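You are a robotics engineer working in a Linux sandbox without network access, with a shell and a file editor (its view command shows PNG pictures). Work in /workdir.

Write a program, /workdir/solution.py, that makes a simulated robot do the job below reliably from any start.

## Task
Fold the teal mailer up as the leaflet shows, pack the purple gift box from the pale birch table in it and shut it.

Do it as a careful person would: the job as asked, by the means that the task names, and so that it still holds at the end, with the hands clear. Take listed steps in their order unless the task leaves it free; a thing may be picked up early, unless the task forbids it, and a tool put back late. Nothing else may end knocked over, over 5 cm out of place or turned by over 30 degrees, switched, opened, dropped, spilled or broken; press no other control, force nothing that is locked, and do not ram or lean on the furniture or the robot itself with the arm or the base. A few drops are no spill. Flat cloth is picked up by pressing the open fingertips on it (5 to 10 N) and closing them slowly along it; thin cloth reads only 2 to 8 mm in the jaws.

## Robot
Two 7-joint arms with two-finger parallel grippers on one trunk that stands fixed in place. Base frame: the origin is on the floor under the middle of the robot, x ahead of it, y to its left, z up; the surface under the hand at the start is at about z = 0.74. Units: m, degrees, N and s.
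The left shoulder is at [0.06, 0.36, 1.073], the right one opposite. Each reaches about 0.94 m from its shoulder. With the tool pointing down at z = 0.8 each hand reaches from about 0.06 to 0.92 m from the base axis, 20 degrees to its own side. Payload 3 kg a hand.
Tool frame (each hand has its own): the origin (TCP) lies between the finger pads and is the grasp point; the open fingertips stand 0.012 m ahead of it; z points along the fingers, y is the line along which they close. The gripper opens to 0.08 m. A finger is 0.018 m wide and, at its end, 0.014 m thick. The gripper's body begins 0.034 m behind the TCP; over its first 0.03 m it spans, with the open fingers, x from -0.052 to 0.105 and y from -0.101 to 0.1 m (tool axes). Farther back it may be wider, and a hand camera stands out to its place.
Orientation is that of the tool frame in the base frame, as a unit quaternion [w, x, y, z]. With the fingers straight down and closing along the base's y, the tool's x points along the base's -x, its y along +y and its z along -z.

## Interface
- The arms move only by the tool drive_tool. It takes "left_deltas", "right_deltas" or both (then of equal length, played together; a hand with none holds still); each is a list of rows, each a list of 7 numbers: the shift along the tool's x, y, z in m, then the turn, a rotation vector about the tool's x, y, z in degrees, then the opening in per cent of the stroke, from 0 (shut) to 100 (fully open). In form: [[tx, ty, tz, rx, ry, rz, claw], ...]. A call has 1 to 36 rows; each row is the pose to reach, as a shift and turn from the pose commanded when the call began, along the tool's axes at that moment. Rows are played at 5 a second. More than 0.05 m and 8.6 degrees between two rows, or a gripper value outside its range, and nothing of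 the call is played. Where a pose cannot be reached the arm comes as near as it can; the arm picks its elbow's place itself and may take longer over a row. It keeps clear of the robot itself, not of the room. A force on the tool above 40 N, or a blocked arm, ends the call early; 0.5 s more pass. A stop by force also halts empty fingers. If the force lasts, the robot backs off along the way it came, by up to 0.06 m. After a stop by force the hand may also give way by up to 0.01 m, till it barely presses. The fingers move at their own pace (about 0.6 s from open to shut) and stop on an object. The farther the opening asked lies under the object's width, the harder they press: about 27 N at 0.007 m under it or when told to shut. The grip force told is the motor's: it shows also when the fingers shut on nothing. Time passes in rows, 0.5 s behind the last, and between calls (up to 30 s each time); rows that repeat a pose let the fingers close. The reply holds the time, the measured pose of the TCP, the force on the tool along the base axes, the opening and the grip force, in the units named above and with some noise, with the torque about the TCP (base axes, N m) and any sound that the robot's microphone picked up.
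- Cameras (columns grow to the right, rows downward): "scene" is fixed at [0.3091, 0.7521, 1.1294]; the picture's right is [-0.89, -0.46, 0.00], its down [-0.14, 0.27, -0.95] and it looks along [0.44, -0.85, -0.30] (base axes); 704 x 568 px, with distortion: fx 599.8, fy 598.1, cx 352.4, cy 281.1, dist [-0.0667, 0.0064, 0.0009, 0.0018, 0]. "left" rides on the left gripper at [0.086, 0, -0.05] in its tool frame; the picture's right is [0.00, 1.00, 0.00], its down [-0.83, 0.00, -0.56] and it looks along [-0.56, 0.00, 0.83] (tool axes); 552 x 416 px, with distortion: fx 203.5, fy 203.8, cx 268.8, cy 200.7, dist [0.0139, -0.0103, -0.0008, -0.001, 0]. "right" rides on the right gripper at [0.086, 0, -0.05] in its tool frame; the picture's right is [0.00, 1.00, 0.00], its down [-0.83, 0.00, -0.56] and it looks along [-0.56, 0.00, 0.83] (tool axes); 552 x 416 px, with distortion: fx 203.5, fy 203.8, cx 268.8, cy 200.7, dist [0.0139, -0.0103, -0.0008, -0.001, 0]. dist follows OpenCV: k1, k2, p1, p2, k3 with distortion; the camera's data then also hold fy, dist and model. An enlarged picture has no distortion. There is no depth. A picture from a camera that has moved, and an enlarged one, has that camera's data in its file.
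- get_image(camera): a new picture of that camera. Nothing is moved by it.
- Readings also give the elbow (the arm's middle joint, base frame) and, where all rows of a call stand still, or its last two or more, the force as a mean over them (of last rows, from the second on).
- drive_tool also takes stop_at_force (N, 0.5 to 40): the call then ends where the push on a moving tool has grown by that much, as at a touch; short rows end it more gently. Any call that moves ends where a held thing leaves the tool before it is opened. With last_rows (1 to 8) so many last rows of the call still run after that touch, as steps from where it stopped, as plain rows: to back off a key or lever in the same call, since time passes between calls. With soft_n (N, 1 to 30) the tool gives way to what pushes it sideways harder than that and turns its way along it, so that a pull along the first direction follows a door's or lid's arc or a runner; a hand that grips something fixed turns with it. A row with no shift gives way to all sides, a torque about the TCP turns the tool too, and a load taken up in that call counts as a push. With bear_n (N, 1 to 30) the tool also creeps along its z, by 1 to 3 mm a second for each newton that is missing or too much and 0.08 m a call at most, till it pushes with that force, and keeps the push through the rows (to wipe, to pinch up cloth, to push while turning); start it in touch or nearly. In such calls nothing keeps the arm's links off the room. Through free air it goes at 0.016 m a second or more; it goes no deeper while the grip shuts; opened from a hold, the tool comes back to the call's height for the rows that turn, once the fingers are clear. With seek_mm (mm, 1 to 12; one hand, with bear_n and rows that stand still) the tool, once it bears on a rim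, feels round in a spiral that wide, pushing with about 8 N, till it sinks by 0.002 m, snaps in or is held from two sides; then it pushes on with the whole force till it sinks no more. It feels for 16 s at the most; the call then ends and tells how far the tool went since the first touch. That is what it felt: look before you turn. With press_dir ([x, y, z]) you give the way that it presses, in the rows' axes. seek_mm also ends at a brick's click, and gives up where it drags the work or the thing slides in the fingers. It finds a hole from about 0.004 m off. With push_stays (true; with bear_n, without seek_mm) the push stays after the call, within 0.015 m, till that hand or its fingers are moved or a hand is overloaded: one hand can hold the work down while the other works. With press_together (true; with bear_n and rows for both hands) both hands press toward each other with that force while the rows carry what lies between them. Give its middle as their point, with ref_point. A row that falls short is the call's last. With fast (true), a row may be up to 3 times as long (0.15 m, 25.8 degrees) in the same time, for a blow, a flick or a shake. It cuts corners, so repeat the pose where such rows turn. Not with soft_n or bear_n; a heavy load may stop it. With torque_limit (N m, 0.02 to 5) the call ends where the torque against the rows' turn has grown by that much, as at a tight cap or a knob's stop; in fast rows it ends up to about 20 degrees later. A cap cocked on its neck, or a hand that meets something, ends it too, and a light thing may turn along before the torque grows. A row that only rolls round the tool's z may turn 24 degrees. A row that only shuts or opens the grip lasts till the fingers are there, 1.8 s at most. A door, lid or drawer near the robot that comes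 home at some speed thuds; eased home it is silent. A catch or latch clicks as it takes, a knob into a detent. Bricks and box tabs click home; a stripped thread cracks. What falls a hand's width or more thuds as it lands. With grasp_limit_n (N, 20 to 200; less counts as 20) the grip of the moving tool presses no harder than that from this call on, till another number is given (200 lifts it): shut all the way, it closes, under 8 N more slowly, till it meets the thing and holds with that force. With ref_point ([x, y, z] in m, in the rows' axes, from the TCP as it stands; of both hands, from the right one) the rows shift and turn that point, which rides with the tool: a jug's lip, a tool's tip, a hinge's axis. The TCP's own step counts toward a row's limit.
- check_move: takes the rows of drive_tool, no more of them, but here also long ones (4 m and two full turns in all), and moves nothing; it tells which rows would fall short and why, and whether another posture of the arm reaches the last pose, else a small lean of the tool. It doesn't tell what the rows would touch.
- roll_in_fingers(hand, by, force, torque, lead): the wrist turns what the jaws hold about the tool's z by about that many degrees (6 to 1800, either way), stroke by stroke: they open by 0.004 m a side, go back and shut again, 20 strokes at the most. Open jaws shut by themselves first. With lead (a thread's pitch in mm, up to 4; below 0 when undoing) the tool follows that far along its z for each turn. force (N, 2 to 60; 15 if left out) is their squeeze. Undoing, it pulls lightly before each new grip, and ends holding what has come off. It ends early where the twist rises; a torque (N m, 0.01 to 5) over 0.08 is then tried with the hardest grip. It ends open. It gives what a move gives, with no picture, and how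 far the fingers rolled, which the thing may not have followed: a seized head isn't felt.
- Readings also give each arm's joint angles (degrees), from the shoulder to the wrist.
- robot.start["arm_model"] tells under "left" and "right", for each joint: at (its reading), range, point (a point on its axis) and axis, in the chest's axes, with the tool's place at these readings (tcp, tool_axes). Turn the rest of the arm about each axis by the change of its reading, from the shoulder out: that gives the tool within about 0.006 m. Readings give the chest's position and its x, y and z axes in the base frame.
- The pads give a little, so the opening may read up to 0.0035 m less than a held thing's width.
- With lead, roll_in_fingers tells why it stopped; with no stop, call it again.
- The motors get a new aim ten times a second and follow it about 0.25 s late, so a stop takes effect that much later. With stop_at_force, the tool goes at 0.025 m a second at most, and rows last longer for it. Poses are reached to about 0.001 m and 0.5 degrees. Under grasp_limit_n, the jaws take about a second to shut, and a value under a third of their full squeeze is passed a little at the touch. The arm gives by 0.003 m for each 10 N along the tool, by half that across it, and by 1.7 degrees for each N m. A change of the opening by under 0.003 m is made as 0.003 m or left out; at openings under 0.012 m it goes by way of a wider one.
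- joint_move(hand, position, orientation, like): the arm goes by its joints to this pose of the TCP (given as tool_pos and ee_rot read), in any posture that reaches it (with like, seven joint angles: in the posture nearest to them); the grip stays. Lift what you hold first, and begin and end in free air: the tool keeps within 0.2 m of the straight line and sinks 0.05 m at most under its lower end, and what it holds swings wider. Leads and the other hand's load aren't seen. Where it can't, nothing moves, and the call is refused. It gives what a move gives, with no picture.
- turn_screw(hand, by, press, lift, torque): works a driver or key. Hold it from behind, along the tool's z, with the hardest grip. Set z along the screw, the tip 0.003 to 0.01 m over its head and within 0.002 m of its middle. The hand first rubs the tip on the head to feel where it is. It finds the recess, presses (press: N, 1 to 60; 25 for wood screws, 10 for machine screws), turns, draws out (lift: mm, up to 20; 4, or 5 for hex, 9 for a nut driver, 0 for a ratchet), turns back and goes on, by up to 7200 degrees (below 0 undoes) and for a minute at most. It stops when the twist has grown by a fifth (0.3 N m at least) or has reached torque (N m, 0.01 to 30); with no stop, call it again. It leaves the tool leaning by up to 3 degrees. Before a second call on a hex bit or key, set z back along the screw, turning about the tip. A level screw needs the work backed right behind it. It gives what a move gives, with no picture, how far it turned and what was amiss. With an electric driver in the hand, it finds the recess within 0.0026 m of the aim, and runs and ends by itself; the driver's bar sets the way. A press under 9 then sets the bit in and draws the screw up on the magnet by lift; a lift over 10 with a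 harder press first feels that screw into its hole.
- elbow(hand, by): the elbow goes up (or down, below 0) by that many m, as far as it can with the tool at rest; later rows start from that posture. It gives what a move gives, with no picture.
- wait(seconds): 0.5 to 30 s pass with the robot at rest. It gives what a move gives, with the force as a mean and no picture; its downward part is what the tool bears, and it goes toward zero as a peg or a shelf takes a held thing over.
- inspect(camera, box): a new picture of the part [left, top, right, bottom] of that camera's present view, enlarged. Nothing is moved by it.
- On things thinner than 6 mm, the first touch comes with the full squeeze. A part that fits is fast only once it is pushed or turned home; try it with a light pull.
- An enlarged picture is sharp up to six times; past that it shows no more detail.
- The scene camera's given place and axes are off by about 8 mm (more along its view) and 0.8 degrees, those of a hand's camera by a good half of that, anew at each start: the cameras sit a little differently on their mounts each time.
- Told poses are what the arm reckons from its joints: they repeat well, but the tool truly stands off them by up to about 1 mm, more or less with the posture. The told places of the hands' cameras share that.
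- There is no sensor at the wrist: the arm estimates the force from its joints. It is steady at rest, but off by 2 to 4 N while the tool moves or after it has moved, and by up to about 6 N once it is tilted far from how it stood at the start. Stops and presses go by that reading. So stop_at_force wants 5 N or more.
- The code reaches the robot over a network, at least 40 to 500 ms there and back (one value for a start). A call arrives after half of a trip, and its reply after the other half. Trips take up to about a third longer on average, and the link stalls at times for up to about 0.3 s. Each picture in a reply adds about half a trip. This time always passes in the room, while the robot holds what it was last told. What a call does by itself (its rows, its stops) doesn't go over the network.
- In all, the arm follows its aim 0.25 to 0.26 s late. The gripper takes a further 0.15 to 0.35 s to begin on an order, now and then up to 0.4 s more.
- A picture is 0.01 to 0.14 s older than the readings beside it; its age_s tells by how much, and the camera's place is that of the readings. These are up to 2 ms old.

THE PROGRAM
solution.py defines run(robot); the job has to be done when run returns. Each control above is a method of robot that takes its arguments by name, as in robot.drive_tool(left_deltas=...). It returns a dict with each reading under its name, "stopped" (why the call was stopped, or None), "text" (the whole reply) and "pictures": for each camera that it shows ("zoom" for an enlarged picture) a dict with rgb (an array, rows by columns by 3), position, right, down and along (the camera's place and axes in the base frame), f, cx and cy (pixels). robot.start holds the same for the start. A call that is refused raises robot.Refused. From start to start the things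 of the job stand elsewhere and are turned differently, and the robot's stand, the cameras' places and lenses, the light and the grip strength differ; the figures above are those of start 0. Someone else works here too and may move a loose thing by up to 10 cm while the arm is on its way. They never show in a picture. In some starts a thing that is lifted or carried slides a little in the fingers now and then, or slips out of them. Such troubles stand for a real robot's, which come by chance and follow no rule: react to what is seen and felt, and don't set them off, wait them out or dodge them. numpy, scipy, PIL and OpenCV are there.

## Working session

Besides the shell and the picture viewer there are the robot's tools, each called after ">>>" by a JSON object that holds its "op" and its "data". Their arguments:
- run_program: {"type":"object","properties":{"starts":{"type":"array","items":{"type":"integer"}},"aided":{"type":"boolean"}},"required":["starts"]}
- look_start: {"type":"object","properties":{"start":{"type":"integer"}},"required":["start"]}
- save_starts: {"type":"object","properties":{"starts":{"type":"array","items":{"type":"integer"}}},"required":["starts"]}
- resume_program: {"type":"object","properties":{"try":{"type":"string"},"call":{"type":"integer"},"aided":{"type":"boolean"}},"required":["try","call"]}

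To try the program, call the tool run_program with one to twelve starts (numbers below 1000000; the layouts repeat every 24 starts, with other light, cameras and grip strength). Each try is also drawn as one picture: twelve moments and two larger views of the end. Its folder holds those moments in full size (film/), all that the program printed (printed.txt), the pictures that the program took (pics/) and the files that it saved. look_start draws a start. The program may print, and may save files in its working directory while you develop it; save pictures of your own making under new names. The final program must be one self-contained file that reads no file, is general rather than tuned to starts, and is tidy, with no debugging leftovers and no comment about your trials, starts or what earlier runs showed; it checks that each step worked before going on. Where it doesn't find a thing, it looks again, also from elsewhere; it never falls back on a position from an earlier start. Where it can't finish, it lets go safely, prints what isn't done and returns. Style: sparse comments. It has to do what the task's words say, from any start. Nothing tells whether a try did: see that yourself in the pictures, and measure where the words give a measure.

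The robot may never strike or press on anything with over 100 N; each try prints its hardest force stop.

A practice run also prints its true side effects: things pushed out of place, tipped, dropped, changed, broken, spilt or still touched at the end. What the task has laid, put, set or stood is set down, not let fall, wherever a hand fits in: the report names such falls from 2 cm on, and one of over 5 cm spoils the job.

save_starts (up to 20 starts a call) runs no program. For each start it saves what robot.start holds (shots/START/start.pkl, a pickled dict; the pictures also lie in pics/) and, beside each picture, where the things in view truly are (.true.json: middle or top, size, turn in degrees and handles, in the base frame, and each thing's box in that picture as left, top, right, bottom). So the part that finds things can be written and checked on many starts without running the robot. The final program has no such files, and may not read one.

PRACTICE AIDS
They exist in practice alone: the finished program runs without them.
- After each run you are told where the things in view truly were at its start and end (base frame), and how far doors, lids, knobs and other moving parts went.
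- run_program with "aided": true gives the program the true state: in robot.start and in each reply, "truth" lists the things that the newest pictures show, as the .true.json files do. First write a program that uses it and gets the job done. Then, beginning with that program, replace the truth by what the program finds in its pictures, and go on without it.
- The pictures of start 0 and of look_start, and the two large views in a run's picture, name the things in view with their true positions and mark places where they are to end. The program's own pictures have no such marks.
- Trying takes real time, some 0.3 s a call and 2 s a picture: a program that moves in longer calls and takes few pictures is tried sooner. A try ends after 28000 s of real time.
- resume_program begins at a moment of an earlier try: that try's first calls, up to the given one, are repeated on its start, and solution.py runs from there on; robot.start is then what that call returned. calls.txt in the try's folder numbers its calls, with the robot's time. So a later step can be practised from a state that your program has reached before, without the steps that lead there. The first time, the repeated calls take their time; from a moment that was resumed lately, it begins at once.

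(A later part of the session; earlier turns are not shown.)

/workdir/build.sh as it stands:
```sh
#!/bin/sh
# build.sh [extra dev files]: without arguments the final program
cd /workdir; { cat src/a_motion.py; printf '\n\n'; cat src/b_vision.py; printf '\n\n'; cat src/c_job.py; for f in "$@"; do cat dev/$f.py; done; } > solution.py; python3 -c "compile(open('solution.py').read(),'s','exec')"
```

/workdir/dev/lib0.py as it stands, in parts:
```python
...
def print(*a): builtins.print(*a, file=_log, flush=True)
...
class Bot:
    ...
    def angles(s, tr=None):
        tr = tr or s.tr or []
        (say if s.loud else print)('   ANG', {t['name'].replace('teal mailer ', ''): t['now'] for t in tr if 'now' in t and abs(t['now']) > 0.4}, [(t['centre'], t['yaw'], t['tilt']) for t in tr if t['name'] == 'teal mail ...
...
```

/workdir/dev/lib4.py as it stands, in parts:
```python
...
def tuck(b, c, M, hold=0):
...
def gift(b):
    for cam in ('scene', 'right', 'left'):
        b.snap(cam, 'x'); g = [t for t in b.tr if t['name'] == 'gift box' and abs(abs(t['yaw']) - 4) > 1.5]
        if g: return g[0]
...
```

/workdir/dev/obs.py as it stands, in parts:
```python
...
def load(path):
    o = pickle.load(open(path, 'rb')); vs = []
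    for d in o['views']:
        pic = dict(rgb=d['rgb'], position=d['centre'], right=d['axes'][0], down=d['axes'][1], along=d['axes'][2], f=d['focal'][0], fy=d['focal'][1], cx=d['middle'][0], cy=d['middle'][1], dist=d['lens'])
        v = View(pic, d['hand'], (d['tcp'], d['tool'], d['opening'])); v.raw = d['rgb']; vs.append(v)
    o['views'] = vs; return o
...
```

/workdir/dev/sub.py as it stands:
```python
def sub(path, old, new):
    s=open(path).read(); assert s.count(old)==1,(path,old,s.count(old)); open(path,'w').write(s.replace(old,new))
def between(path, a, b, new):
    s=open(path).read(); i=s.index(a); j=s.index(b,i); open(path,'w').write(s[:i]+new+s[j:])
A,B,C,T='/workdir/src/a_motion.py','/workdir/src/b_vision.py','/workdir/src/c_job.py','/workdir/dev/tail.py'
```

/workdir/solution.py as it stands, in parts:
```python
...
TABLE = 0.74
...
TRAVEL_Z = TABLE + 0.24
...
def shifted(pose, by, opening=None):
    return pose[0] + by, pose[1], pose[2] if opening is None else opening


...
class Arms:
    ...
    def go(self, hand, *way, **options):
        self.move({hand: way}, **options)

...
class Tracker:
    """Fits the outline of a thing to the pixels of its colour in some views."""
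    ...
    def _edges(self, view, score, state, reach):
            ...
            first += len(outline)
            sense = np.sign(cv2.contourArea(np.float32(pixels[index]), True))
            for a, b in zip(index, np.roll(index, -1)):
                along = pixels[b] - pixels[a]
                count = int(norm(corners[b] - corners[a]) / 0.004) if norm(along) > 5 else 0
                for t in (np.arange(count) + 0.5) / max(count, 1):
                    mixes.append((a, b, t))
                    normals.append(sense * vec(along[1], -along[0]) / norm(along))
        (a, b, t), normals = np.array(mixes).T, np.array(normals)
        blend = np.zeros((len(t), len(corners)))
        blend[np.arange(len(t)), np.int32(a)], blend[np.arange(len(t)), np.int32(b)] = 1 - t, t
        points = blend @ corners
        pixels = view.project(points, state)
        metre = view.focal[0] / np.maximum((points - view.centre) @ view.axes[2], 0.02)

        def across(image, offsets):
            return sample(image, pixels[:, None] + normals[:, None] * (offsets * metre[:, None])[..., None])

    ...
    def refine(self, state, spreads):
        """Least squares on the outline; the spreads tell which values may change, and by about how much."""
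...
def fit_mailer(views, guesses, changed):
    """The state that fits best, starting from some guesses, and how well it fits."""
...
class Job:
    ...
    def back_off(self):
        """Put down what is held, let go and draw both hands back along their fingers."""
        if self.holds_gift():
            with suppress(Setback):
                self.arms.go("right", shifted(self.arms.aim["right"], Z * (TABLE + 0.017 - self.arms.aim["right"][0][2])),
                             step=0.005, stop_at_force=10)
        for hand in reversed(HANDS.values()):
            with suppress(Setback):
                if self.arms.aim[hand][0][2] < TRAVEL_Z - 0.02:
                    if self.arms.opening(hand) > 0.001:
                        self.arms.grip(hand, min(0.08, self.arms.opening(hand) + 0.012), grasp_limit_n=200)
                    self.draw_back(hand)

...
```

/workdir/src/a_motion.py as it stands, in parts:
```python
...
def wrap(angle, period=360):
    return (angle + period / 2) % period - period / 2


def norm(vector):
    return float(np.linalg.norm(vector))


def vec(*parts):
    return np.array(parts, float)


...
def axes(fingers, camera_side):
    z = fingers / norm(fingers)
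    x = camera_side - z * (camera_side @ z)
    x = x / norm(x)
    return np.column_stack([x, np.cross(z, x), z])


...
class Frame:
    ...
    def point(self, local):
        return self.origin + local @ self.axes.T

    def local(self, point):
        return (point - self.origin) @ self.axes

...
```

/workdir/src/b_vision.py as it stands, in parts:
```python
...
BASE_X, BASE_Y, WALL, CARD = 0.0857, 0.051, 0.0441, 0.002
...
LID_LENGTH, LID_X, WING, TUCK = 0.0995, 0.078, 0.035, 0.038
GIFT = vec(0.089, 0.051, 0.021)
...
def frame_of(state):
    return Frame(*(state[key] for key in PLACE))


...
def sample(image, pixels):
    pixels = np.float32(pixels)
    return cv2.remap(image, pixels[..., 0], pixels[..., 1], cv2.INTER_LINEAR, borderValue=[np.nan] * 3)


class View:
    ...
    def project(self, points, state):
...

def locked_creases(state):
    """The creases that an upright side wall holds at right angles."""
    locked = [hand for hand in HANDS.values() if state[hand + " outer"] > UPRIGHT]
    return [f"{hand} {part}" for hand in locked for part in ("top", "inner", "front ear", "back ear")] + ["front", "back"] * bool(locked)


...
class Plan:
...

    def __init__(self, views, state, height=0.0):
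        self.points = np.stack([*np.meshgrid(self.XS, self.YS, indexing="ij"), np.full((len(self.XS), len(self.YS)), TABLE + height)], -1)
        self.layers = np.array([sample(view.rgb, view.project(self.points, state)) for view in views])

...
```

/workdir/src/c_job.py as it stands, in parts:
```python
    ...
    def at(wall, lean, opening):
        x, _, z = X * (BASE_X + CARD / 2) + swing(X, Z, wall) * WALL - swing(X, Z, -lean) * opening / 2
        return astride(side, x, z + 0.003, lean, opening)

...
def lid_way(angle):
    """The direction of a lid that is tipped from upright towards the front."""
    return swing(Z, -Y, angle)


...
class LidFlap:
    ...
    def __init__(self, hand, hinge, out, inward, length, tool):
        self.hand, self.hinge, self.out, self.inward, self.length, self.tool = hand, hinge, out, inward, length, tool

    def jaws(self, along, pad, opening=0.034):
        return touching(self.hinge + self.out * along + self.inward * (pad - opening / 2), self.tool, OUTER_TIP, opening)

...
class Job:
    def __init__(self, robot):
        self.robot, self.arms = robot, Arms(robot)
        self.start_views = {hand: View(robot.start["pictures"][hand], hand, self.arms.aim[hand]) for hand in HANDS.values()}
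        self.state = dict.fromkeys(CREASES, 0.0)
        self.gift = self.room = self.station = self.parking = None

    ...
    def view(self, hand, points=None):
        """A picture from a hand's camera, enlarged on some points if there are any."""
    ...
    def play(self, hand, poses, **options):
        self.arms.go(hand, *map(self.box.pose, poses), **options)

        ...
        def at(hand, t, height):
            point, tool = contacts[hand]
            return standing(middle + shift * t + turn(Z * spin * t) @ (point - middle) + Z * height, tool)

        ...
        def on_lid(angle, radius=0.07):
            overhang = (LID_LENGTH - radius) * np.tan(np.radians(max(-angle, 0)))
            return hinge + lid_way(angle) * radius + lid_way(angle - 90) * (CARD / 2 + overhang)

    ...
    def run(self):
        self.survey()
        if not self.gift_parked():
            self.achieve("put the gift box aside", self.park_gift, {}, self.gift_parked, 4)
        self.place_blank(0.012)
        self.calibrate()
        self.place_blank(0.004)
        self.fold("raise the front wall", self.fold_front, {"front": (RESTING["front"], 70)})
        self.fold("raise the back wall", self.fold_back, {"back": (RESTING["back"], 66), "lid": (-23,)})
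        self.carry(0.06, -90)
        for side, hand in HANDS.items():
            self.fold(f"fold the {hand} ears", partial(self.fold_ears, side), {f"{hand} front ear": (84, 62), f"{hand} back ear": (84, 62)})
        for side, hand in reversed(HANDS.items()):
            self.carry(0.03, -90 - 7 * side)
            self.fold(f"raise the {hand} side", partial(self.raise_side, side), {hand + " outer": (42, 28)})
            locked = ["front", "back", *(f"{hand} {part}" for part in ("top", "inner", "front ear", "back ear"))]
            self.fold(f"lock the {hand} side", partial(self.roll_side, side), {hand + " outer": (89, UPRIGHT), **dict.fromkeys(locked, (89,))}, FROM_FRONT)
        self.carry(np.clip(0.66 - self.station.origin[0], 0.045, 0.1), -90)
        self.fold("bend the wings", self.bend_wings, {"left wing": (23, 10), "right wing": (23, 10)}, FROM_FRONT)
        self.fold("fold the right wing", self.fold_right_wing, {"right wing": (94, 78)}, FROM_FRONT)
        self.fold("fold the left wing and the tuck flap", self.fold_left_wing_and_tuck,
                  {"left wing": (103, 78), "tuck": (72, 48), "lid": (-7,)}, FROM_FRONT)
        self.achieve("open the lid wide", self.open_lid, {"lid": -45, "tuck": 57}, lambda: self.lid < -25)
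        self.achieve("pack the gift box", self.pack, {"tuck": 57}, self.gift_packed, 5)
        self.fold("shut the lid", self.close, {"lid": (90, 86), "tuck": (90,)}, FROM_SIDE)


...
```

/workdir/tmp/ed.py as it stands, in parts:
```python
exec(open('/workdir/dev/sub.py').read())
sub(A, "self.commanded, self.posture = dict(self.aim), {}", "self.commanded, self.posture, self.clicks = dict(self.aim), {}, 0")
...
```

```bash
cd /workdir && python3 - <<'EOF'
exec(open('/workdir/dev/sub.py').read())
sub(B, '''        (a, b, t), normals = np.array(mixes).T, np.array(normals)
''', '''        if not mixes:
            return np.zeros((0, len(corners))), np.zeros((0, 2)), np.zeros((0, 2))
        (a, b, t), normals = np.array(mixes).T, np.array(normals)
''')
sub(C, '''            with suppress(Setback):
                self.arms.go("right", shifted(self.arms.aim["right"], Z * (TABLE + 0.017''', '''            with suppress(Setback, self.robot.Refused):
                self.arms.go("right", shifted(self.arms.aim["right"], Z * (TABLE + 0.017''')
sub(C, '''            with suppress(Setback):
                if self.arms.aim[hand][0][2] < TRAVEL_Z - 0.02:''', '''            with suppress(Setback, self.robot.Refused):
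                if self.arms.aim[hand][0][2] < TRAVEL_Z - 0.02:''')
EOF
cat > tmp/e.py <<'EOF'
exec(open('/workdir/dev/obs.py').read().split("if __name__")[0])
o=load('/workdir/runs/086_start32/obs03.pkl'); v=o['views']
T=Tracker(gift_faces,purpleness,v)
for g in (dict(x=-3,y=4,yaw=0),dict(x=0.5,y=0.5,yaw=10), dict(x=0.9,y=-0.3,yaw=10)):
    print(T.refine(g,{"x":0.02,"y":0.02,"yaw":10}))
S={**o['prior']}
for dx,dy in ((-3,4),(0,0.6),(0.3,-0.8)):
    s,c=fit_mailer(v,[{**S,'x':S['x']+dx,'y':S['y']+dy}],{}); print(round(s['x'],3),round(s['y'],3),c)
EOF
python3 tmp/e.py; awk 'length>140' solution.py | cut -c1-60; ./build.sh tail
```

```text
{'x': np.float64(-3.0), 'y': np.float64(4.0), 'yaw': np.float64(0.0)}
{'x': np.float64(0.5), 'y': np.float64(0.5), 'yaw': np.float64(10.0)}
{'x': np.float64(0.9), 'y': np.float64(-0.3), 'yaw': np.float64(10.0)}
-2.229 4.158 0.0
0.771 0.758 0.0
1.059 -0.654 0.0
    lines = [cv2.GaussianBlur(cv2.morphologyEx(np.float32(sc
    found = [tracker.search(guess, {"x": 0.006, "y": 0.006, 
            return max(pairs, key=lambda p: norm(p["left"][0
            self.achieve("bring the blank to the table's edg
            self.arms.go("left", self.box.pose(lifted), goal
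            contacts += [(max(stretch(hand, standing(top, le
        lift = [lifting(hinge + X * 0.01, Y, angle, 0.181, 2
        self.play("right", [shifted(on_card(0.03, -0.02, lea
            self.play(hand, [behind_ear(side, end, wall, ang
        both([(angle, 0) for angle in (*np.linspace(0, 52, 1
        self.play(flap.hand, [flap.jaws(*place) for place in
        self.play("right", [tuck.jaws(*place) for place in (
        way = [over_base(middle + x, y, z) for x, y, z in ((
            span = hinge + lid_way(angle) * LID_LENGTH + lid
        way = [guiding(60, 35, 0.026)] * 4 + [guiding(np.int
            self.fold(f"lock the {hand} side", partial(self.
```

```bash
cd /workdir && cat src/a_motion.py src/b_vision.py src/c_job.py > tmp/before.py; awk 'length>132 {print FILENAME":"FNR": "$0}' src/*.py
```

```text
src/b_vision.py:163:         self.signs = [cv2.resize(np.nan_to_num(np.sign(score)), tuple(np.int32(view.size * self.COARSE)), interpolation=cv2.INTER_AREA)
src/b_vision.py:220:         edge_on = [(c, half) for c, half in faces if abs(half @ (c[0] - view.centre)) < 0.08 * norm(half) * norm(c[0] - view.centre)]
src/b_vision.py:265:     return [f"{hand} {part}" for hand in locked for part in ("top", "inner", "front ear", "back ear")] + ["front", "back"] * bool(locked)
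src/b_vision.py:276:     lines = [cv2.GaussianBlur(cv2.morphologyEx(np.float32(score > 0), cv2.MORPH_BLACKHAT, np.ones((9, 9))), (0, 0), 1.5) for score in tracker.scores]
src/b_vision.py:281:         return np.nansum([sample(image, view.project(points, state)[None]) for view, image in zip(tracker.views, lines)]) / len(points)
src/b_vision.py:290:     found = [tracker.search(guess, {"x": 0.006, "y": 0.006, "yaw": 3, **dict.fromkeys(loose_creases(guess, changed), 8)}) for guess in guesses]
src/b_vision.py:307:         self.points = np.stack([*np.meshgrid(self.XS, self.YS, indexing="ij"), np.full((len(self.XS), len(self.YS)), TABLE + height)], -1)
src/b_vision.py:317:         count, labels, stats, _ = cv2.connectedComponentsWithStats(cv2.morphologyEx(np.uint8(mask), cv2.MORPH_CLOSE, np.ones((5, 5))))
src/c_job.py:60:     return ([at(wall, 28, 0.08) for wall in np.linspace(35, 90, 10)] + [at(90, 28, opening) for opening in np.linspace(0.08, 0.031, 9)]
src/c_job.py:131:     (0.155, 0), (0.11, 0), (0.105, 0.072), (0.105, -0.072), (0.045, -0.07), (0.08, 0.155), (0.035, 0.205), (0.04, 0.1), (0.02, 0.03))]
src/c_job.py:211:                 self.arms.go(hand, (self.box.point(BLANK_MIDDLE) + towards * 0.08 - Y * side * 0.08 + Z * 0.25, axes(-Z, towards), 0.08))
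src/c_job.py:229:         guesses = [{**self.state, **{key: value + (self.state[key] - value) * t for key, value in expected.items()}} for t in (0, 0.45, 1)]
src/c_job.py:304:                      lambda: all(self.state[crease] > angle[-1] for crease, angle in angles.items() if len(angle) > 1), vantage=vantage)
src/c_job.py:333:             return max(pairs, key=lambda p: norm(p["left"][0] - p["right"][0]) - norm(p["left"][0] + p["right"][0] - 2 * middle), default=None)
src/c_job.py:361:             self.achieve("bring the blank to the table's edge", lambda _: self.drag_blank(goal), {}, lambda: self.is_at(goal, tolerance), 20)
src/c_job.py:372:             self.arms.go("left", self.box.pose(lifted), goal.pose(lifted), goal.pose(shifted(grip, 0, 0)), step=0.015, twist=6, carrying=True)
src/c_job.py:388:             top = gift.point(np.clip(gift.local(gift.origin + near * 0.03), 0.012 - GIFT / 2, GIFT / 2 - 0.012) * (X + Y) + Z * GIFT[2])
src/c_job.py:389:             contacts += [(max(stretch(hand, standing(top, leaning(near, lean))), 0.69), hand, top, leaning(near, lean)) for lean in (20, 32)]
src/c_job.py:415:             if self.gift and norm(frame_of(self.gift).origin - gift.origin) < 0.008 and abs(wrap(self.gift["yaw"] - gift.yaw, 180)) < 8:
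src/c_job.py:451:         arc = [lifting(hinge, -Y, angle, WALL, np.interp(angle, [20, 60], [25, 10])) for angle in np.linspace(0, 143 + 6 * attempt, 25)]
src/c_job.py:462:         lift = [lifting(hinge + X * 0.01, Y, angle, 0.181, 25) for angle in (*np.linspace(0, 15, 6), *np.linspace(20, 95, 16), *np.linspace(88, 30, 7))]
src/c_job.py:474:         self.play("right", [shifted(on_card(0.03, -0.02, leaning(-Y, 20), 0.05), vec(0, y, z)) for y, z in ((0, 0.03), (-0.02, 0.08), (-0.1, 0.15))])
src/c_job.py:486:             self.play(hand, [behind_ear(side, end, wall, angle, np.interp(angle, [95, 155], [0.021, 0.0105])) for angle in np.linspace(-8, most, 27)])
src/c_job.py:489:             self.play(hand, back + [shifted(back[-1], out * 0.012 + Z * 0.035), shifted(back[-1], out * 0.04 + Z * 0.08)], step=0.02)
src/c_job.py:509:             self.play(other, [on_side_wall(-side, 0.0865, 0, 0.045 - 0.007 * t, tool, 0.077 - 0.023 * t) for t in np.linspace(0, 1, 8)])
src/c_job.py:539:             return self.box.pose((LID_HINGE + X * side * LID_X + up * 0.062 + way * radius, axes(-swing(up, way, 75), -way), opening))
src/c_job.py:546:         both([(angle, 0) for angle in (*np.linspace(0, 52, 10), *np.linspace(45, 25, 4))] + [(25, 0.02)] * 4 + [(25, 0.02, 0.07), (0, 0.04, 0.07)], step=0.015)
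src/c_job.py:553:         self.play(flap.hand, [flap.jaws(*place) for place in ((0.029, 0.004), (0.021, 0.015), (0.012, 0.0215), (0.001, 0.0245))], step=0.0035)
src/c_job.py:572:         self.play("right", [tuck.jaws(*place) for place in ((0.028, -0.0175), (0.028, 0.004), (0.0195, 0.02), (0.008, 0.0275), (0, 0.0265))], step=0.004)
src/c_job.py:590:         way = [over_base(middle + x, y, z) for x, y, z in ((0.2, ahead, 0.05), (0.145, ahead, 0.085), (0.03, ahead, 0.085), (0, 0, 0.08), (0, 0, 0.05))]
src/c_job.py:595:         """Push a slipped gift off the wall that it may lean on, then drag it by its top: to the middle, or else clear of the wall."""
src/c_job.py:627:             span = hinge + lid_way(angle) * LID_LENGTH + lid_way(angle + tuck) * radius + lid_way(angle + tuck - 90) * CARD / 2 - on_lid(angle)
src/c_job.py:633:                                np.interp(angle, [-45, -10, 30, 60], [10, 0, 0, -14]), 0.075) for angle in np.linspace(self.lid, 60, 28)]
src/c_job.py:636:         way = [guiding(60, 35, 0.026)] * 4 + [guiding(np.interp(tuck, [60, 110], [60, 62]), tuck, 0.026) for tuck in np.linspace(35, 110, 19)]
src/c_job.py:654:             self.fold(f"fold the {hand} ears", partial(self.fold_ears, side), {f"{hand} front ear": (84, 62), f"{hand} back ear": (84, 62)})
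src/c_job.py:659:             self.fold(f"lock the {hand} side", partial(self.roll_side, side), {hand + " outer": (89, UPRIGHT), **dict.fromkeys(locked, (89,))}, FROM_FRONT)
```

```bash
cd /workdir && cat > tmp/wrap.py <<'EOF'
import ast
marks = {'b_vision': {163:'interpolation=',220:'if abs(half',276:'for score in',290:'for guess in',307:'np.full(',317:None,281:None,265:None},
 'c_job': {60:'+ [at(90, 28, opening)',131:'(0.08, 0.155)',229:'for t in (0',304:'vantage=vantage',333:'key=lambda p',361:'lambda: self.is_at',372:'step=0.015',
 389:'for lean in',451:'for angle in',462:'for angle in',474:'for y, z in',486:'for angle in',489:'step=0.02',509:'for t in',539:'axes(-swing',546:'+ [(25, 0.02)] * 4',
 553:'step=0.0035',572:'step=0.004',590:'for x, y, z in',633:'for angle in',636:'for tuck in',654:'{f"{hand} front ear"',659:'{hand + " outer"',211:'axes(-Z, towards)'}}
for f, m in marks.items():
    p=f'/workdir/src/{f}.py'; old=open(p).read(); L=old.split('\n')
    for n, mark in m.items():
        if not mark: continue
        line=L[n-1]; i=line.index(mark)
        # find the innermost open bracket, possibly on an earlier line
        stack=[]
        for k in range(n-4, n):
            text=L[k].split('\n')[-1] if k<n-1 else line[:i]
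            for sub in (L[k].split('\n') if k<n-1 else [line[:i]]):
                for j,c in enumerate(sub):
                    if c in '([{': stack.append(j if j<len(sub)-1 or k==n-1 else 3)
                    elif c in ')]}' and stack: stack.pop()
        L[n-1]=line[:i].rstrip()+'\n'+' '*(stack[-1]+1)+line[i:]
    new='\n'.join(L); assert ast.dump(ast.parse(new))==ast.dump(ast.parse(old)); open(p,'w').write(new)
exec(open('/workdir/dev/sub.py').read())
sub(B,'''    return [f"{hand} {part}" for hand in locked for part in ("top", "inner", "front ear", "back ear")] + ["front", "back"] * bool(locked)
''','''    return [crease for hand in locked for crease in side_creases(hand)]
''')
sub(B,'''def locked_creases(state):
    """The creases that an upright side wall holds at right angles."""
''','''def side_creases(hand):
    """The creases that an upright side wall holds at right angles."""
    return ["front", "back", *(f"{hand} {part}" for part in ("top", "inner", "front ear", "back ear"))]


def locked_creases(state):
''')
sub(C,'''            locked = ["front", "back", *(f"{hand} {part}" for part in ("top", "inner", "front ear", "back ear"))]
''','')
sub(C,'dict.fromkeys(locked, (89,))','dict.fromkeys(side_creases(hand), (89,))')
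sub(B,'''        return np.nansum([sample(image, view.project(points, state)[None]) for view, image in zip(tracker.views, lines)]) / len(points)
''','''        seen = [sample(image, view.project(points, state)[None]) for view, image in zip(tracker.views, lines)]
        return np.nansum(seen) / len(points)
''')
sub(B,'''        count, labels, stats, _ = cv2.connectedComponentsWithStats(cv2.morphologyEx(np.uint8(mask), cv2.MORPH_CLOSE, np.ones((5, 5))))
''','''        closed = cv2.morphologyEx(np.uint8(mask), cv2.MORPH_CLOSE, np.ones((5, 5)))
        count, labels, stats, _ = cv2.connectedComponentsWithStats(closed)
''')
sub(C,'''            top = gift.point(np.clip(gift.local(gift.origin + near * 0.03), 0.012 - GIFT / 2, GIFT / 2 - 0.012) * (X + Y) + Z * GIFT[2])
''','''            spot = np.clip(gift.local(gift.origin + near * 0.03), 0.012 - GIFT / 2, GIFT / 2 - 0.012)
            top = gift.point(vec(*spot[:2], GIFT[2]))
''')
sub(C,'''            if self.gift and norm(frame_of(self.gift).origin - gift.origin) < 0.008 and abs(wrap(self.gift["yaw"] - gift.yaw, 180)) < 8:
''','''            seen = self.gift and frame_of(self.gift)
            if seen and norm(seen.origin - gift.origin) < 0.008 and abs(wrap(seen.yaw - gift.yaw, 180)) < 8:
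''')
sub(C,'"""Push a slipped gift off the wall that it may lean on, then drag it by its top: to the middle, or else clear of the wall."""','"""Push a slipped gift off the wall that it may lean on, then drag it by its top to the middle or clear of the wall."""')
sub(C,'''            span = hinge + lid_way(angle) * LID_LENGTH + lid_way(angle + tuck) * radius + lid_way(angle + tuck - 90) * CARD / 2 - on_lid(angle)
''','''            on_tuck = hinge + lid_way(angle) * LID_LENGTH + lid_way(angle + tuck) * radius + lid_way(angle + tuck - 90) * CARD / 2
            span = on_tuck - on_lid(angle)
''')
sub(B,'''    def __init__(self, views, state, height=0.0):''','''    def __init__(self, views, state):''')
sub(B,'TABLE + height)], -1)','TABLE)], -1)')
EOF
python3 tmp/wrap.py; grep -n "Plan(" src/*.py; awk 'length>132 {print FILENAME":"FNR": "$0}' src/*.py; cat src/a_motion.py src/b_vision.py src/c_job.py | diff tmp/before.py - | grep '^>' | cut -c3-140; ./build.sh tail
```

```text
src/c_job.py:180:        plan, tracker = Plan(views, state), Tracker(faces, lambda rgb: colour(rgb) + shade, views)
src/c_job.py:194:            plan, blank = Plan(views, self.state), self.find(views, mailer_faces, tealness, 0.015, self.state)
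src/c_job.py:221:        edge = Plan(wide, self.state).near_edge(self.station.origin[0] + 0.03)
src/c_job.py:339:                        key=lambda p: norm(p["left"][0] - p["right"][0]) - norm(p["left"][0] + p["right"][0] - 2 * middle), default=None)
src/c_job.py:592:         self.play("right", [tuck.jaws(*place) for place in ((0.028, -0.0175), (0.028, 0.004), (0.0195, 0.02), (0.008, 0.0275), (0, 0.0265))],
        self.signs = [cv2.resize(np.nan_to_num(np.sign(score)), tuple(np.int32(view.size * self.COARSE)),
                                 interpolation=cv2.INTER_AREA)
        edge_on = [(c, half) for c, half in faces
                   if abs(half @ (c[0] - view.centre)) < 0.08 * norm(half) * norm(c[0] - view.centre)]
def side_creases(hand):
    return ["front", "back", *(f"{hand} {part}" for part in ("top", "inner", "front ear", "back ear"))]


def locked_creases(state):
    return [crease for hand in locked for crease in side_creases(hand)]
    lines = [cv2.GaussianBlur(cv2.morphologyEx(np.float32(score > 0), cv2.MORPH_BLACKHAT, np.ones((9, 9))), (0, 0), 1.5)
             for score in tracker.scores]
        seen = [sample(image, view.project(points, state)[None]) for view, image in zip(tracker.views, lines)]
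        return np.nansum(seen) / len(points)
    found = [tracker.search(guess, {"x": 0.006, "y": 0.006, "yaw": 3, **dict.fromkeys(loose_creases(guess, changed), 8)})
             for guess in guesses]
    def __init__(self, views, state):
        self.points = np.stack([*np.meshgrid(self.XS, self.YS, indexing="ij"),
                                np.full((len(self.XS), len(self.YS)), TABLE)], -1)
        closed = cv2.morphologyEx(np.uint8(mask), cv2.MORPH_CLOSE, np.ones((5, 5)))
        count, labels, stats, _ = cv2.connectedComponentsWithStats(closed)
    return ([at(wall, 28, 0.08) for wall in np.linspace(35, 90, 10)]
            + [at(90, 28, opening) for opening in np.linspace(0.08, 0.031, 9)]
    (0.155, 0), (0.11, 0), (0.105, 0.072), (0.105, -0.072), (0.045, -0.07),
    (0.08, 0.155), (0.035, 0.205), (0.04, 0.1), (0.02, 0.03))]
                self.arms.go(hand, (self.box.point(BLANK_MIDDLE) + towards * 0.08 - Y * side * 0.08 + Z * 0.25,
                                    axes(-Z, towards), 0.08))
        guesses = [{**self.state, **{key: value + (self.state[key] - value) * t for key, value in expected.items()}}
                   for t in (0, 0.45, 1)]
                     lambda: all(self.state[crease] > angle[-1] for crease, angle in angles.items() if len(angle) > 1),
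                     vantage=vantage)
            return max(pairs,
                       key=lambda p: norm(p["left"][0] - p["right"][0]) - norm(p["left"][0] + p["right"][0] - 2 * middle), default=None)
            self.achieve("bring the blank to the table's edge", lambda _: self.drag_blank(goal), {},
                         lambda: self.is_at(goal, tolerance), 20)
            self.arms.go("left", self.box.pose(lifted), goal.pose(lifted), goal.pose(shifted(grip, 0, 0)),
                         step=0.015, twist=6, carrying=True)
            spot = np.clip(gift.local(gift.origin + near * 0.03), 0.012 - GIFT / 2, GIFT / 2 - 0.012)
            top = gift.point(vec(*spot[:2], GIFT[2]))
            contacts += [(max(stretch(hand, standing(top, leaning(near, lean))), 0.69), hand, top, leaning(near, lean))
                         for lean in (20, 32)]
            seen = self.gift and frame_of(self.gift)
            if seen and norm(seen.origin - gift.origin) < 0.008 and abs(wrap(seen.yaw - gift.yaw, 180)) < 8:
        arc = [lifting(hinge, -Y, angle, WALL, np.interp(angle, [20, 60], [25, 10]))
               for angle in np.linspace(0, 143 + 6 * attempt, 25)]
        lift = [lifting(hinge + X * 0.01, Y, angle, 0.181, 25)
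                for angle in (*np.linspace(0, 15, 6), *np.linspace(20, 95, 16), *np.linspace(88, 30, 7))]
        self.play("right", [shifted(on_card(0.03, -0.02, leaning(-Y, 20), 0.05), vec(0, y, z))
                            for y, z in ((0, 0.03), (-0.02, 0.08), (-0.1, 0.15))])
            self.play(hand, [behind_ear(side, end, wall, angle, np.interp(angle, [95, 155], [0.021, 0.0105]))
                             for angle in np.linspace(-8, most, 27)])
            self.play(hand, back + [shifted(back[-1], out * 0.012 + Z * 0.035), shifted(back[-1], out * 0.04 + Z * 0.08)],
                      step=0.02)
            self.play(other, [on_side_wall(-side, 0.0865, 0, 0.045 - 0.007 * t, tool, 0.077 - 0.023 * t)
                              for t in np.linspace(0, 1, 8)])
            return self.box.pose((LID_HINGE + X * side * LID_X + up * 0.062 + way * radius,
                                  axes(-swing(up, way, 75), -way), opening))
        both([(angle, 0) for angle in (*np.linspace(0, 52, 10), *np.linspace(45, 25, 4))]
             + [(25, 0.02)] * 4 + [(25, 0.02, 0.07), (0, 0.04, 0.07)], step=0.015)
        self.play(flap.hand, [flap.jaws(*place) for place in ((0.029, 0.004), (0.021, 0.015), (0.012, 0.0215), (0.001, 0.0245))],
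                  step=0.0035)
        self.play("right", [tuck.jaws(*place) for place in ((0.028, -0.0175), (0.028, 0.004), (0.0195, 0.02), (0.008, 0.0275), (0, 0.0265)
                  step=0.004)
        way = [over_base(middle + x, y, z)
               for x, y, z in ((0.2, ahead, 0.05), (0.145, ahead, 0.085), (0.03, ahead, 0.085), (0, 0, 0.08), (0, 0, 0.05))]
        """Push a slipped gift off the wall that it may lean on, then drag it by its top to the middle or clear of the wall."""
            on_tuck = hinge + lid_way(angle) * LID_LENGTH + lid_way(angle + tuck) * radius + lid_way(angle + tuck - 90) * CARD / 2
            span = on_tuck - on_lid(angle)
                               np.interp(angle, [-45, -10, 30, 60], [10, 0, 0, -14]), 0.075)
                    for angle in np.linspace(self.lid, 60, 28)]
        way = [guiding(60, 35, 0.026)] * 4 + [guiding(np.interp(tuck, [60, 110], [60, 62]), tuck, 0.026)
                                              for tuck in np.linspace(35, 110, 19)]
            self.fold(f"fold the {hand} ears", partial(self.fold_ears, side),
                      {f"{hand} front ear": (84, 62), f"{hand} back ear": (84, 62)})
            self.fold(f"lock the {hand} side", partial(self.roll_side, side),
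                      {hand + " outer": (89, UPRIGHT), **dict.fromkeys(side_creases(hand), (89,))}, FROM_FRONT)
```

```bash
cd /workdir && python3 - <<'EOF'
exec(open('/workdir/dev/sub.py').read())
sub(C,'''            return max(pairs,
                       key=lambda p: norm(p["left"][0] - p["right"][0]) - norm(p["left"][0] + p["right"][0] - 2 * middle), default=None)
''','''            return max(pairs, default=None,
                       key=lambda p: norm(p["left"][0] - p["right"][0]) - norm(p["left"][0] + p["right"][0] - 2 * middle))
''')
sub(C,'''        self.play("right", [tuck.jaws(*place) for place in ((0.028, -0.0175), (0.028, 0.004), (0.0195, 0.02), (0.008, 0.0275), (0, 0.0265))],
                  step=0.004)
''','''        places = (0.028, -0.0175), (0.028, 0.004), (0.0195, 0.02), (0.008, 0.0275), (0, 0.0265)
        self.play("right", [tuck.jaws(*place) for place in places], step=0.004)
''')
sub(C,'''        self.play(flap.hand, [flap.jaws(*place) for place in ((0.029, 0.004), (0.021, 0.015), (0.012, 0.0215), (0.001, 0.0245))],
                  step=0.0035)
''','''        places = (0.029, 0.004), (0.021, 0.015), (0.012, 0.0215), (0.001, 0.0245)
        self.play(flap.hand, [flap.jaws(*place) for place in places], step=0.0035)
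''')
EOF
./build.sh tail
```

```text
(no output)
```

>>> {"op": "run_program", "data": {"starts": [24,26,27,28,29,33,34,35,36,37], "aided": true}}

```text
start 24: the program ran to its end; ended at 373 s after 151 calls; force stops 0; side effects: po box front is still touched; po box does not stay where it was left; picture: runs/087_start24/film.png
truly, at the start (base frame, m): teal mailer middle [0.604, 0.042, 0.741], turned -89.0 degrees; gift box middle [0.67, -0.192, 0.75], turned -89.0 degrees; teal mailer inside top [0.608, 0.042, 0.742], turned -89.0 degrees; gift box middle [0.69, -0.28, 0.75], turned 3.0 degrees; teal mailer left inner wall middle [0.602, 0.198, 0.741], turned to 0.0 degrees (shut 90.0, open 0.0); teal mailer left wall top middle [0.602, 0.174, 0.741], turned to 0.0 degrees (shut 90.0, open 0.0); teal mailer left front ear middle [0.531, 0.146, 0.741], turned to -0.0 degrees (shut 90.0, open 0.0); teal mailer right inner wall middle [0.605, -0.114, 0.741], turned to 0.0 degrees (shut 90.0, open 0.0); teal mailer left outer wall middle [0.603, 0.15, 0.741], turned to -0.0 degrees (shut 90.0, open 0.0); teal mailer right wall top middle [0.605, -0.091, 0.741], turned to 0.0 degrees (shut 90.0, open 0.0); teal mailer right outer wall middle [0.605, -0.066, 0.741], turned to -0.0 degrees (shut 90.0, open 0.0); teal mailer right back ear middle [0.676, -0.063, 0.741], turned to 0.0 degrees (shut 90.0, open 0.0); teal mailer right front ear middle [0.533, -0.064, 0.741], turned to -0.0 degrees (shut 90.0, open 0.0); teal mailer left back ear middle [0.674, 0.147, 0.741], turned to 0.0 degrees (shut 90.0, open 0.0); gift box middle [0.69, 0.4, 0.75], turned 5.0 degrees; teal mailer front wall middle [0.531, 0.041, 0.741], turned to 0.0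 degrees (shut 90.0, open 0.0)
truly, at the end (base frame, m): teal mailer middle [0.577, 0.291, 0.97], turned -60.0 degrees; gift box middle [0.554, -0.38, 0.75], turned -87.0 degrees; teal mailer inside top [0.58, 0.292, 0.968], turned -60.0 degrees; teal mailer front wall middle [0.539, 0.292, 1.024], turned to 52.2 degrees (shut 90.0, open 0.0); teal mailer right front ear middle [0.599, 0.231, 1.05], turned to 81.4 degrees (shut 90.0, open 0.0); teal mailer right outer wall middle [0.628, 0.203, 1.007], turned to 0.2 degrees (shut 90.0, open 0.0); teal mailer left front ear middle [0.518, 0.371, 0.991], turned to 83.7 degrees (shut 90.0, open 0.0); teal mailer right wall top middle [0.639, 0.184, 1.016], turned to -0.2 degrees (shut 90.0, open 0.0); teal mailer right back ear middle [0.66, 0.243, 0.99], turned to 86.3 degrees (shut 90.0, open 0.0); teal mailer right inner wall middle [0.651, 0.164, 1.024], turned to 0.1 degrees (shut 90.0, open 0.0); teal mailer back wall middle [0.631, 0.31, 0.942], turned to 64.8 degrees (shut 90.0, open 0.0); teal mailer left outer wall middle [0.526, 0.378, 0.932], turned to 0.4 degrees (shut 90.0, open 0.0); teal mailer left back ear middle [0.579, 0.381, 0.931], turned to 83.6 degrees (shut 90.0, open 0.0); teal mailer left wall top middle [0.515, 0.398, 0.924], turned to -0.1 degrees (shut 90.0, open 0.0); teal mailer left inner wall middle [0.504, 0.417, 0.916], turned to 0.2 degrees (shut 90.0, open 0.0); teal mailer lid middle [0.691, 0.347, 0.946], turned to -22.2 degrees (shut 90.0, open 0.0)
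truly, parts that move: teal mailer left inner wall turns from 90 (shut) to 0 (open) degrees: 0 at the start, 0 to 0.2 on the way, 0.2 at the end; teal mailer left wall top turns from 90 (shut) to 0 (open) degrees: 0 at the start, -0.2 to 0.1 on the way, -0.1 at the end; teal mailer left front ear turns from 90 (shut) to 0 (open) degrees: -0 at the start, -6.6 to 142.8 on the way, 83.7 at the end; teal mailer right inner wall turns from 90 (shut) to 0 (open) degrees: 0 at the start, 0 to 0.2 on the way, 0.1 at the end; teal mailer left outer wall turns from 90 (shut) to 0 (open) degrees: -0 at the start, -0 to 0.5 on the way, 0.4 at the end; teal mailer right wall top turns from 90 (shut) to 0 (open) degrees: 0 at the start, -0.2 to 0 on the way, -0.2 at the end; teal mailer right outer wall turns from 90 (shut) to 0 (open) degrees: -0 at the start, -0 to 0.3 on the way, 0.2 at the end; teal mailer right back ear turns from 90 (shut) to 0 (open) degrees: 0 at the start, 0 to 146.6 on the way, 86.3 at the end
Not finished: the mailer was lost from sight. 151

start 26: the program ran to its end; ended at 886 s after 314 calls; force stops 0; side effects: none; picture: runs/087_start26/film.png
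truly, at the start (base frame, m): teal mailer middle [0.643, 0.185, 0.741], turned -90.0 degrees; gift box middle [0.714, -0.098, 0.75], turned -50.0 degrees; teal mailer inside top [0.647, 0.185, 0.742], turned -90.0 degrees; teal mailer left front ear middle [0.571, 0.29, 0.741], turned to -0.0 degrees (shut 90.0, open 0.0); teal mailer front wall middle [0.57, 0.185, 0.741], turned to 0.0 degrees (shut 90.0, open 0.0); teal mailer left outer wall middle [0.643, 0.293, 0.741], turned to -0.0 degrees (shut 90.0, open 0.0); teal mailer left wall top middle [0.643, 0.318, 0.741], turned to 0.0 degrees (shut 90.0, open 0.0); teal mailer left inner wall middle [0.643, 0.341, 0.741], turned to 0.0 degrees (shut 90.0, open 0.0); gift box middle [0.69, -0.23, 0.75], turned 3.0 degrees; teal mailer right front ear middle [0.572, 0.08, 0.741], turned to -0.0 degrees (shut 90.0, open 0.0); teal mailer right inner wall middle [0.643, 0.029, 0.741], turned to 0.0 degrees (shut 90.0, open 0.0); teal mailer right wall top middle [0.643, 0.053, 0.741], turned to 0.0 degrees (shut 90.0, open 0.0); teal mailer left back ear middle [0.714, 0.291, 0.741], turned to 0.0 degrees (shut 90.0, open 0.0); teal mailer right outer wall middle [0.643, 0.077, 0.741], turned to -0.0 degrees (shut 90.0, open 0.0); teal mailer back wall middle [0.716, 0.185, 0.741], turned to -0.0 degrees (shut 90.0, open 0.0); gift box middle [0.69, 0.45, 0.75], turned 5.0 degrees
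truly, at the end (base frame, m): teal mailer middle [0.573, -0.011, 0.741], turned -84.0 degrees; gift box middle [0.573, -0.013, 0.752], turned -84.0 degrees; teal mailer inside top [0.577, -0.011, 0.742], turned -84.0 degrees; teal mailer right wall top middle [0.583, -0.095, 0.785], turned to 87.8 degrees (shut 90.0, open 0.0); teal mailer left wall top middle [0.564, 0.072, 0.785], turned to 87.2 degrees (shut 90.0, open 0.0); teal mailer right outer wall middle [0.583, -0.097, 0.763], turned to 89.4 degrees (shut 90.0, open 0.0); teal mailer right lid wing middle [0.58, -0.087, 0.767], turned to 95.1 degrees (shut 90.0, open 0.0); teal mailer right inner wall middle [0.582, -0.092, 0.764], turned to 91.2 degrees (shut 90.0, open 0.0); teal mailer left outer wall middle [0.564, 0.074, 0.763], turned to 89.4 degrees (shut 90.0, open 0.0); teal mailer left inner wall middle [0.565, 0.069, 0.764], turned to 91.9 degrees (shut 90.0, open 0.0); teal mailer left lid wing middle [0.564, 0.062, 0.768], turned to 103.4 degrees (shut 90.0, open 0.0); gift box middle [0.69, -0.23, 0.75], turned 3.0 degrees; teal mailer lid middle [0.574, -0.011, 0.783], turned to 91.3 degrees (shut 90.0, open 0.0); teal mailer front wall middle [0.523, -0.017, 0.763], turned to 89.4 degrees (shut 90.0, open 0.0); teal mailer tuck flap middle [0.525, -0.017, 0.762], turned to 88.1 degrees (shut 90.0, open 0.0); teal mailer back wall middle [0.624, -0.006, 0.763], turned to 91.1 degrees (shut 90.0, open 0.0)
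truly, parts that move: teal mailer left front ear turns from 90 (shut) to 0 (open) degrees: -0 at the start, -10.6 to 140.9 on the way, 89.4 at the end; teal mailer front wall turns from 90 (shut) to 0 (open) degrees: 0 at the start, 0 to 142.4 on the way, 89.4 at the end; teal mailer left outer wall turns from 90 (shut) to 0 (open) degrees: -0 at the start, -0 to 90.6 on the way, 89.4 at the end; teal mailer left wall top turns from 90 (shut) to 0 (open) degrees: 0 at the start, -0.2 to 99.3 on the way, 87.2 at the end; teal mailer left inner wall turns from 90 (shut) to 0 (open) degrees: 0 at the start, 0 to 106.8 on the way, 91.9 at the end; teal mailer right front ear turns from 90 (shut) to 0 (open) degrees: -0 at the start, -10.6 to 140.5 on the way, 89.4 at the end; teal mailer right inner wall turns from 90 (shut) to 0 (open) degrees: 0 at the start, 0 to 106.4 on the way, 91.2 at the end; teal mailer right wall top turns from 90 (shut) to 0 (open) degrees: 0 at the start, -0.2 to 88.6 on the way, 87.8 at the end
Done 314 885.6

start 27: the program ran to its end; ended at 759 s after 315 calls; force stops 0; side effects: none; picture: runs/087_start27/film.png
truly, at the start (base frame, m): teal mailer middle [0.704, 0.171, 0.741], turned 41.0 degrees; gift box middle [0.688, -0.11, 0.75], turned 160.0 degrees; teal mailer inside top [0.701, 0.174, 0.742], turned 41.0 degrees; teal mailer left lid wing middle [0.537, 0.222, 0.741], turned to 0.0 degrees (shut 90.0, open 0.0); teal mailer tuck flap middle [0.565, 0.333, 0.741], turned to -0.0 degrees (shut 90.0, open 0.0); teal mailer lid middle [0.609, 0.281, 0.741], turned to -0.0 degrees (shut 90.0, open 0.0); teal mailer left back ear middle [0.578, 0.157, 0.741], turned to 0.0 degrees (shut 90.0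, open 0.0); teal mailer back wall middle [0.656, 0.226, 0.741], turned to -0.0 degrees (shut 90.0, open 0.0); teal mailer right lid wing middle [0.678, 0.344, 0.741], turned to 0.0 degrees (shut 90.0, open 0.0); teal mailer left front ear middle [0.671, 0.048, 0.741], turned to -0.0 degrees (shut 90.0, open 0.0); gift box middle [0.74, -0.28, 0.75], turned 3.0 degrees; teal mailer left inner wall middle [0.585, 0.069, 0.741], turned to 0.0 degrees (shut 90.0, open 0.0); teal mailer left wall top middle [0.603, 0.085, 0.741], turned to 0.0 degrees (shut 90.0, open 0.0); teal mailer left outer wall middle [0.622, 0.101, 0.741], turned to -0.0 degrees (shut 90.0, open 0.0); teal mailer right back ear middle [0.737, 0.294, 0.741], turned to 0.0 degrees (shut 90.0, open 0.0); gift box middle [0.74, 0.4, 0.75], turned 5.0 degrees
truly, at the end (base frame, m): teal mailer middle [0.628, -0.015, 0.741], turned -86.0 degrees; gift box middle [0.629, -0.016, 0.752], turned 94.0 degrees; teal mailer inside top [0.632, -0.015, 0.742], turned -86.0 degrees; teal mailer right wall top middle [0.635, -0.099, 0.785], turned to 87.7 degrees (shut 90.0, open 0.0); teal mailer left wall top middle [0.622, 0.068, 0.785], turned to 88.8 degrees (shut 90.0, open 0.0); teal mailer right outer wall middle [0.635, -0.101, 0.763], turned to 89.4 degrees (shut 90.0, open 0.0); teal mailer right lid wing middle [0.633, -0.092, 0.767], turned to 93.4 degrees (shut 90.0, open 0.0); teal mailer right inner wall middle [0.635, -0.096, 0.764], turned to 91.3 degrees (shut 90.0, open 0.0); teal mailer left outer wall middle [0.622, 0.071, 0.763], turned to 89.4 degrees (shut 90.0, open 0.0); teal mailer left inner wall middle [0.622, 0.065, 0.764], turned to 90.3 degrees (shut 90.0, open 0.0); teal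 mailer left lid wing middle [0.621, 0.058, 0.768], turned to 103.4 degrees (shut 90.0, open 0.0); gift box middle [0.74, -0.28, 0.75], turned 3.0 degrees; teal mailer lid middle [0.629, -0.015, 0.783], turned to 91.5 degrees (shut 90.0, open 0.0); teal mailer front wall middle [0.577, -0.019, 0.763], turned to 89.4 degrees (shut 90.0, open 0.0); teal mailer tuck flap middle [0.579, -0.019, 0.762], turned to 87.9 degrees (shut 90.0, open 0.0); gift box middle [0.74, 0.4, 0.75], turned 5.0 degrees
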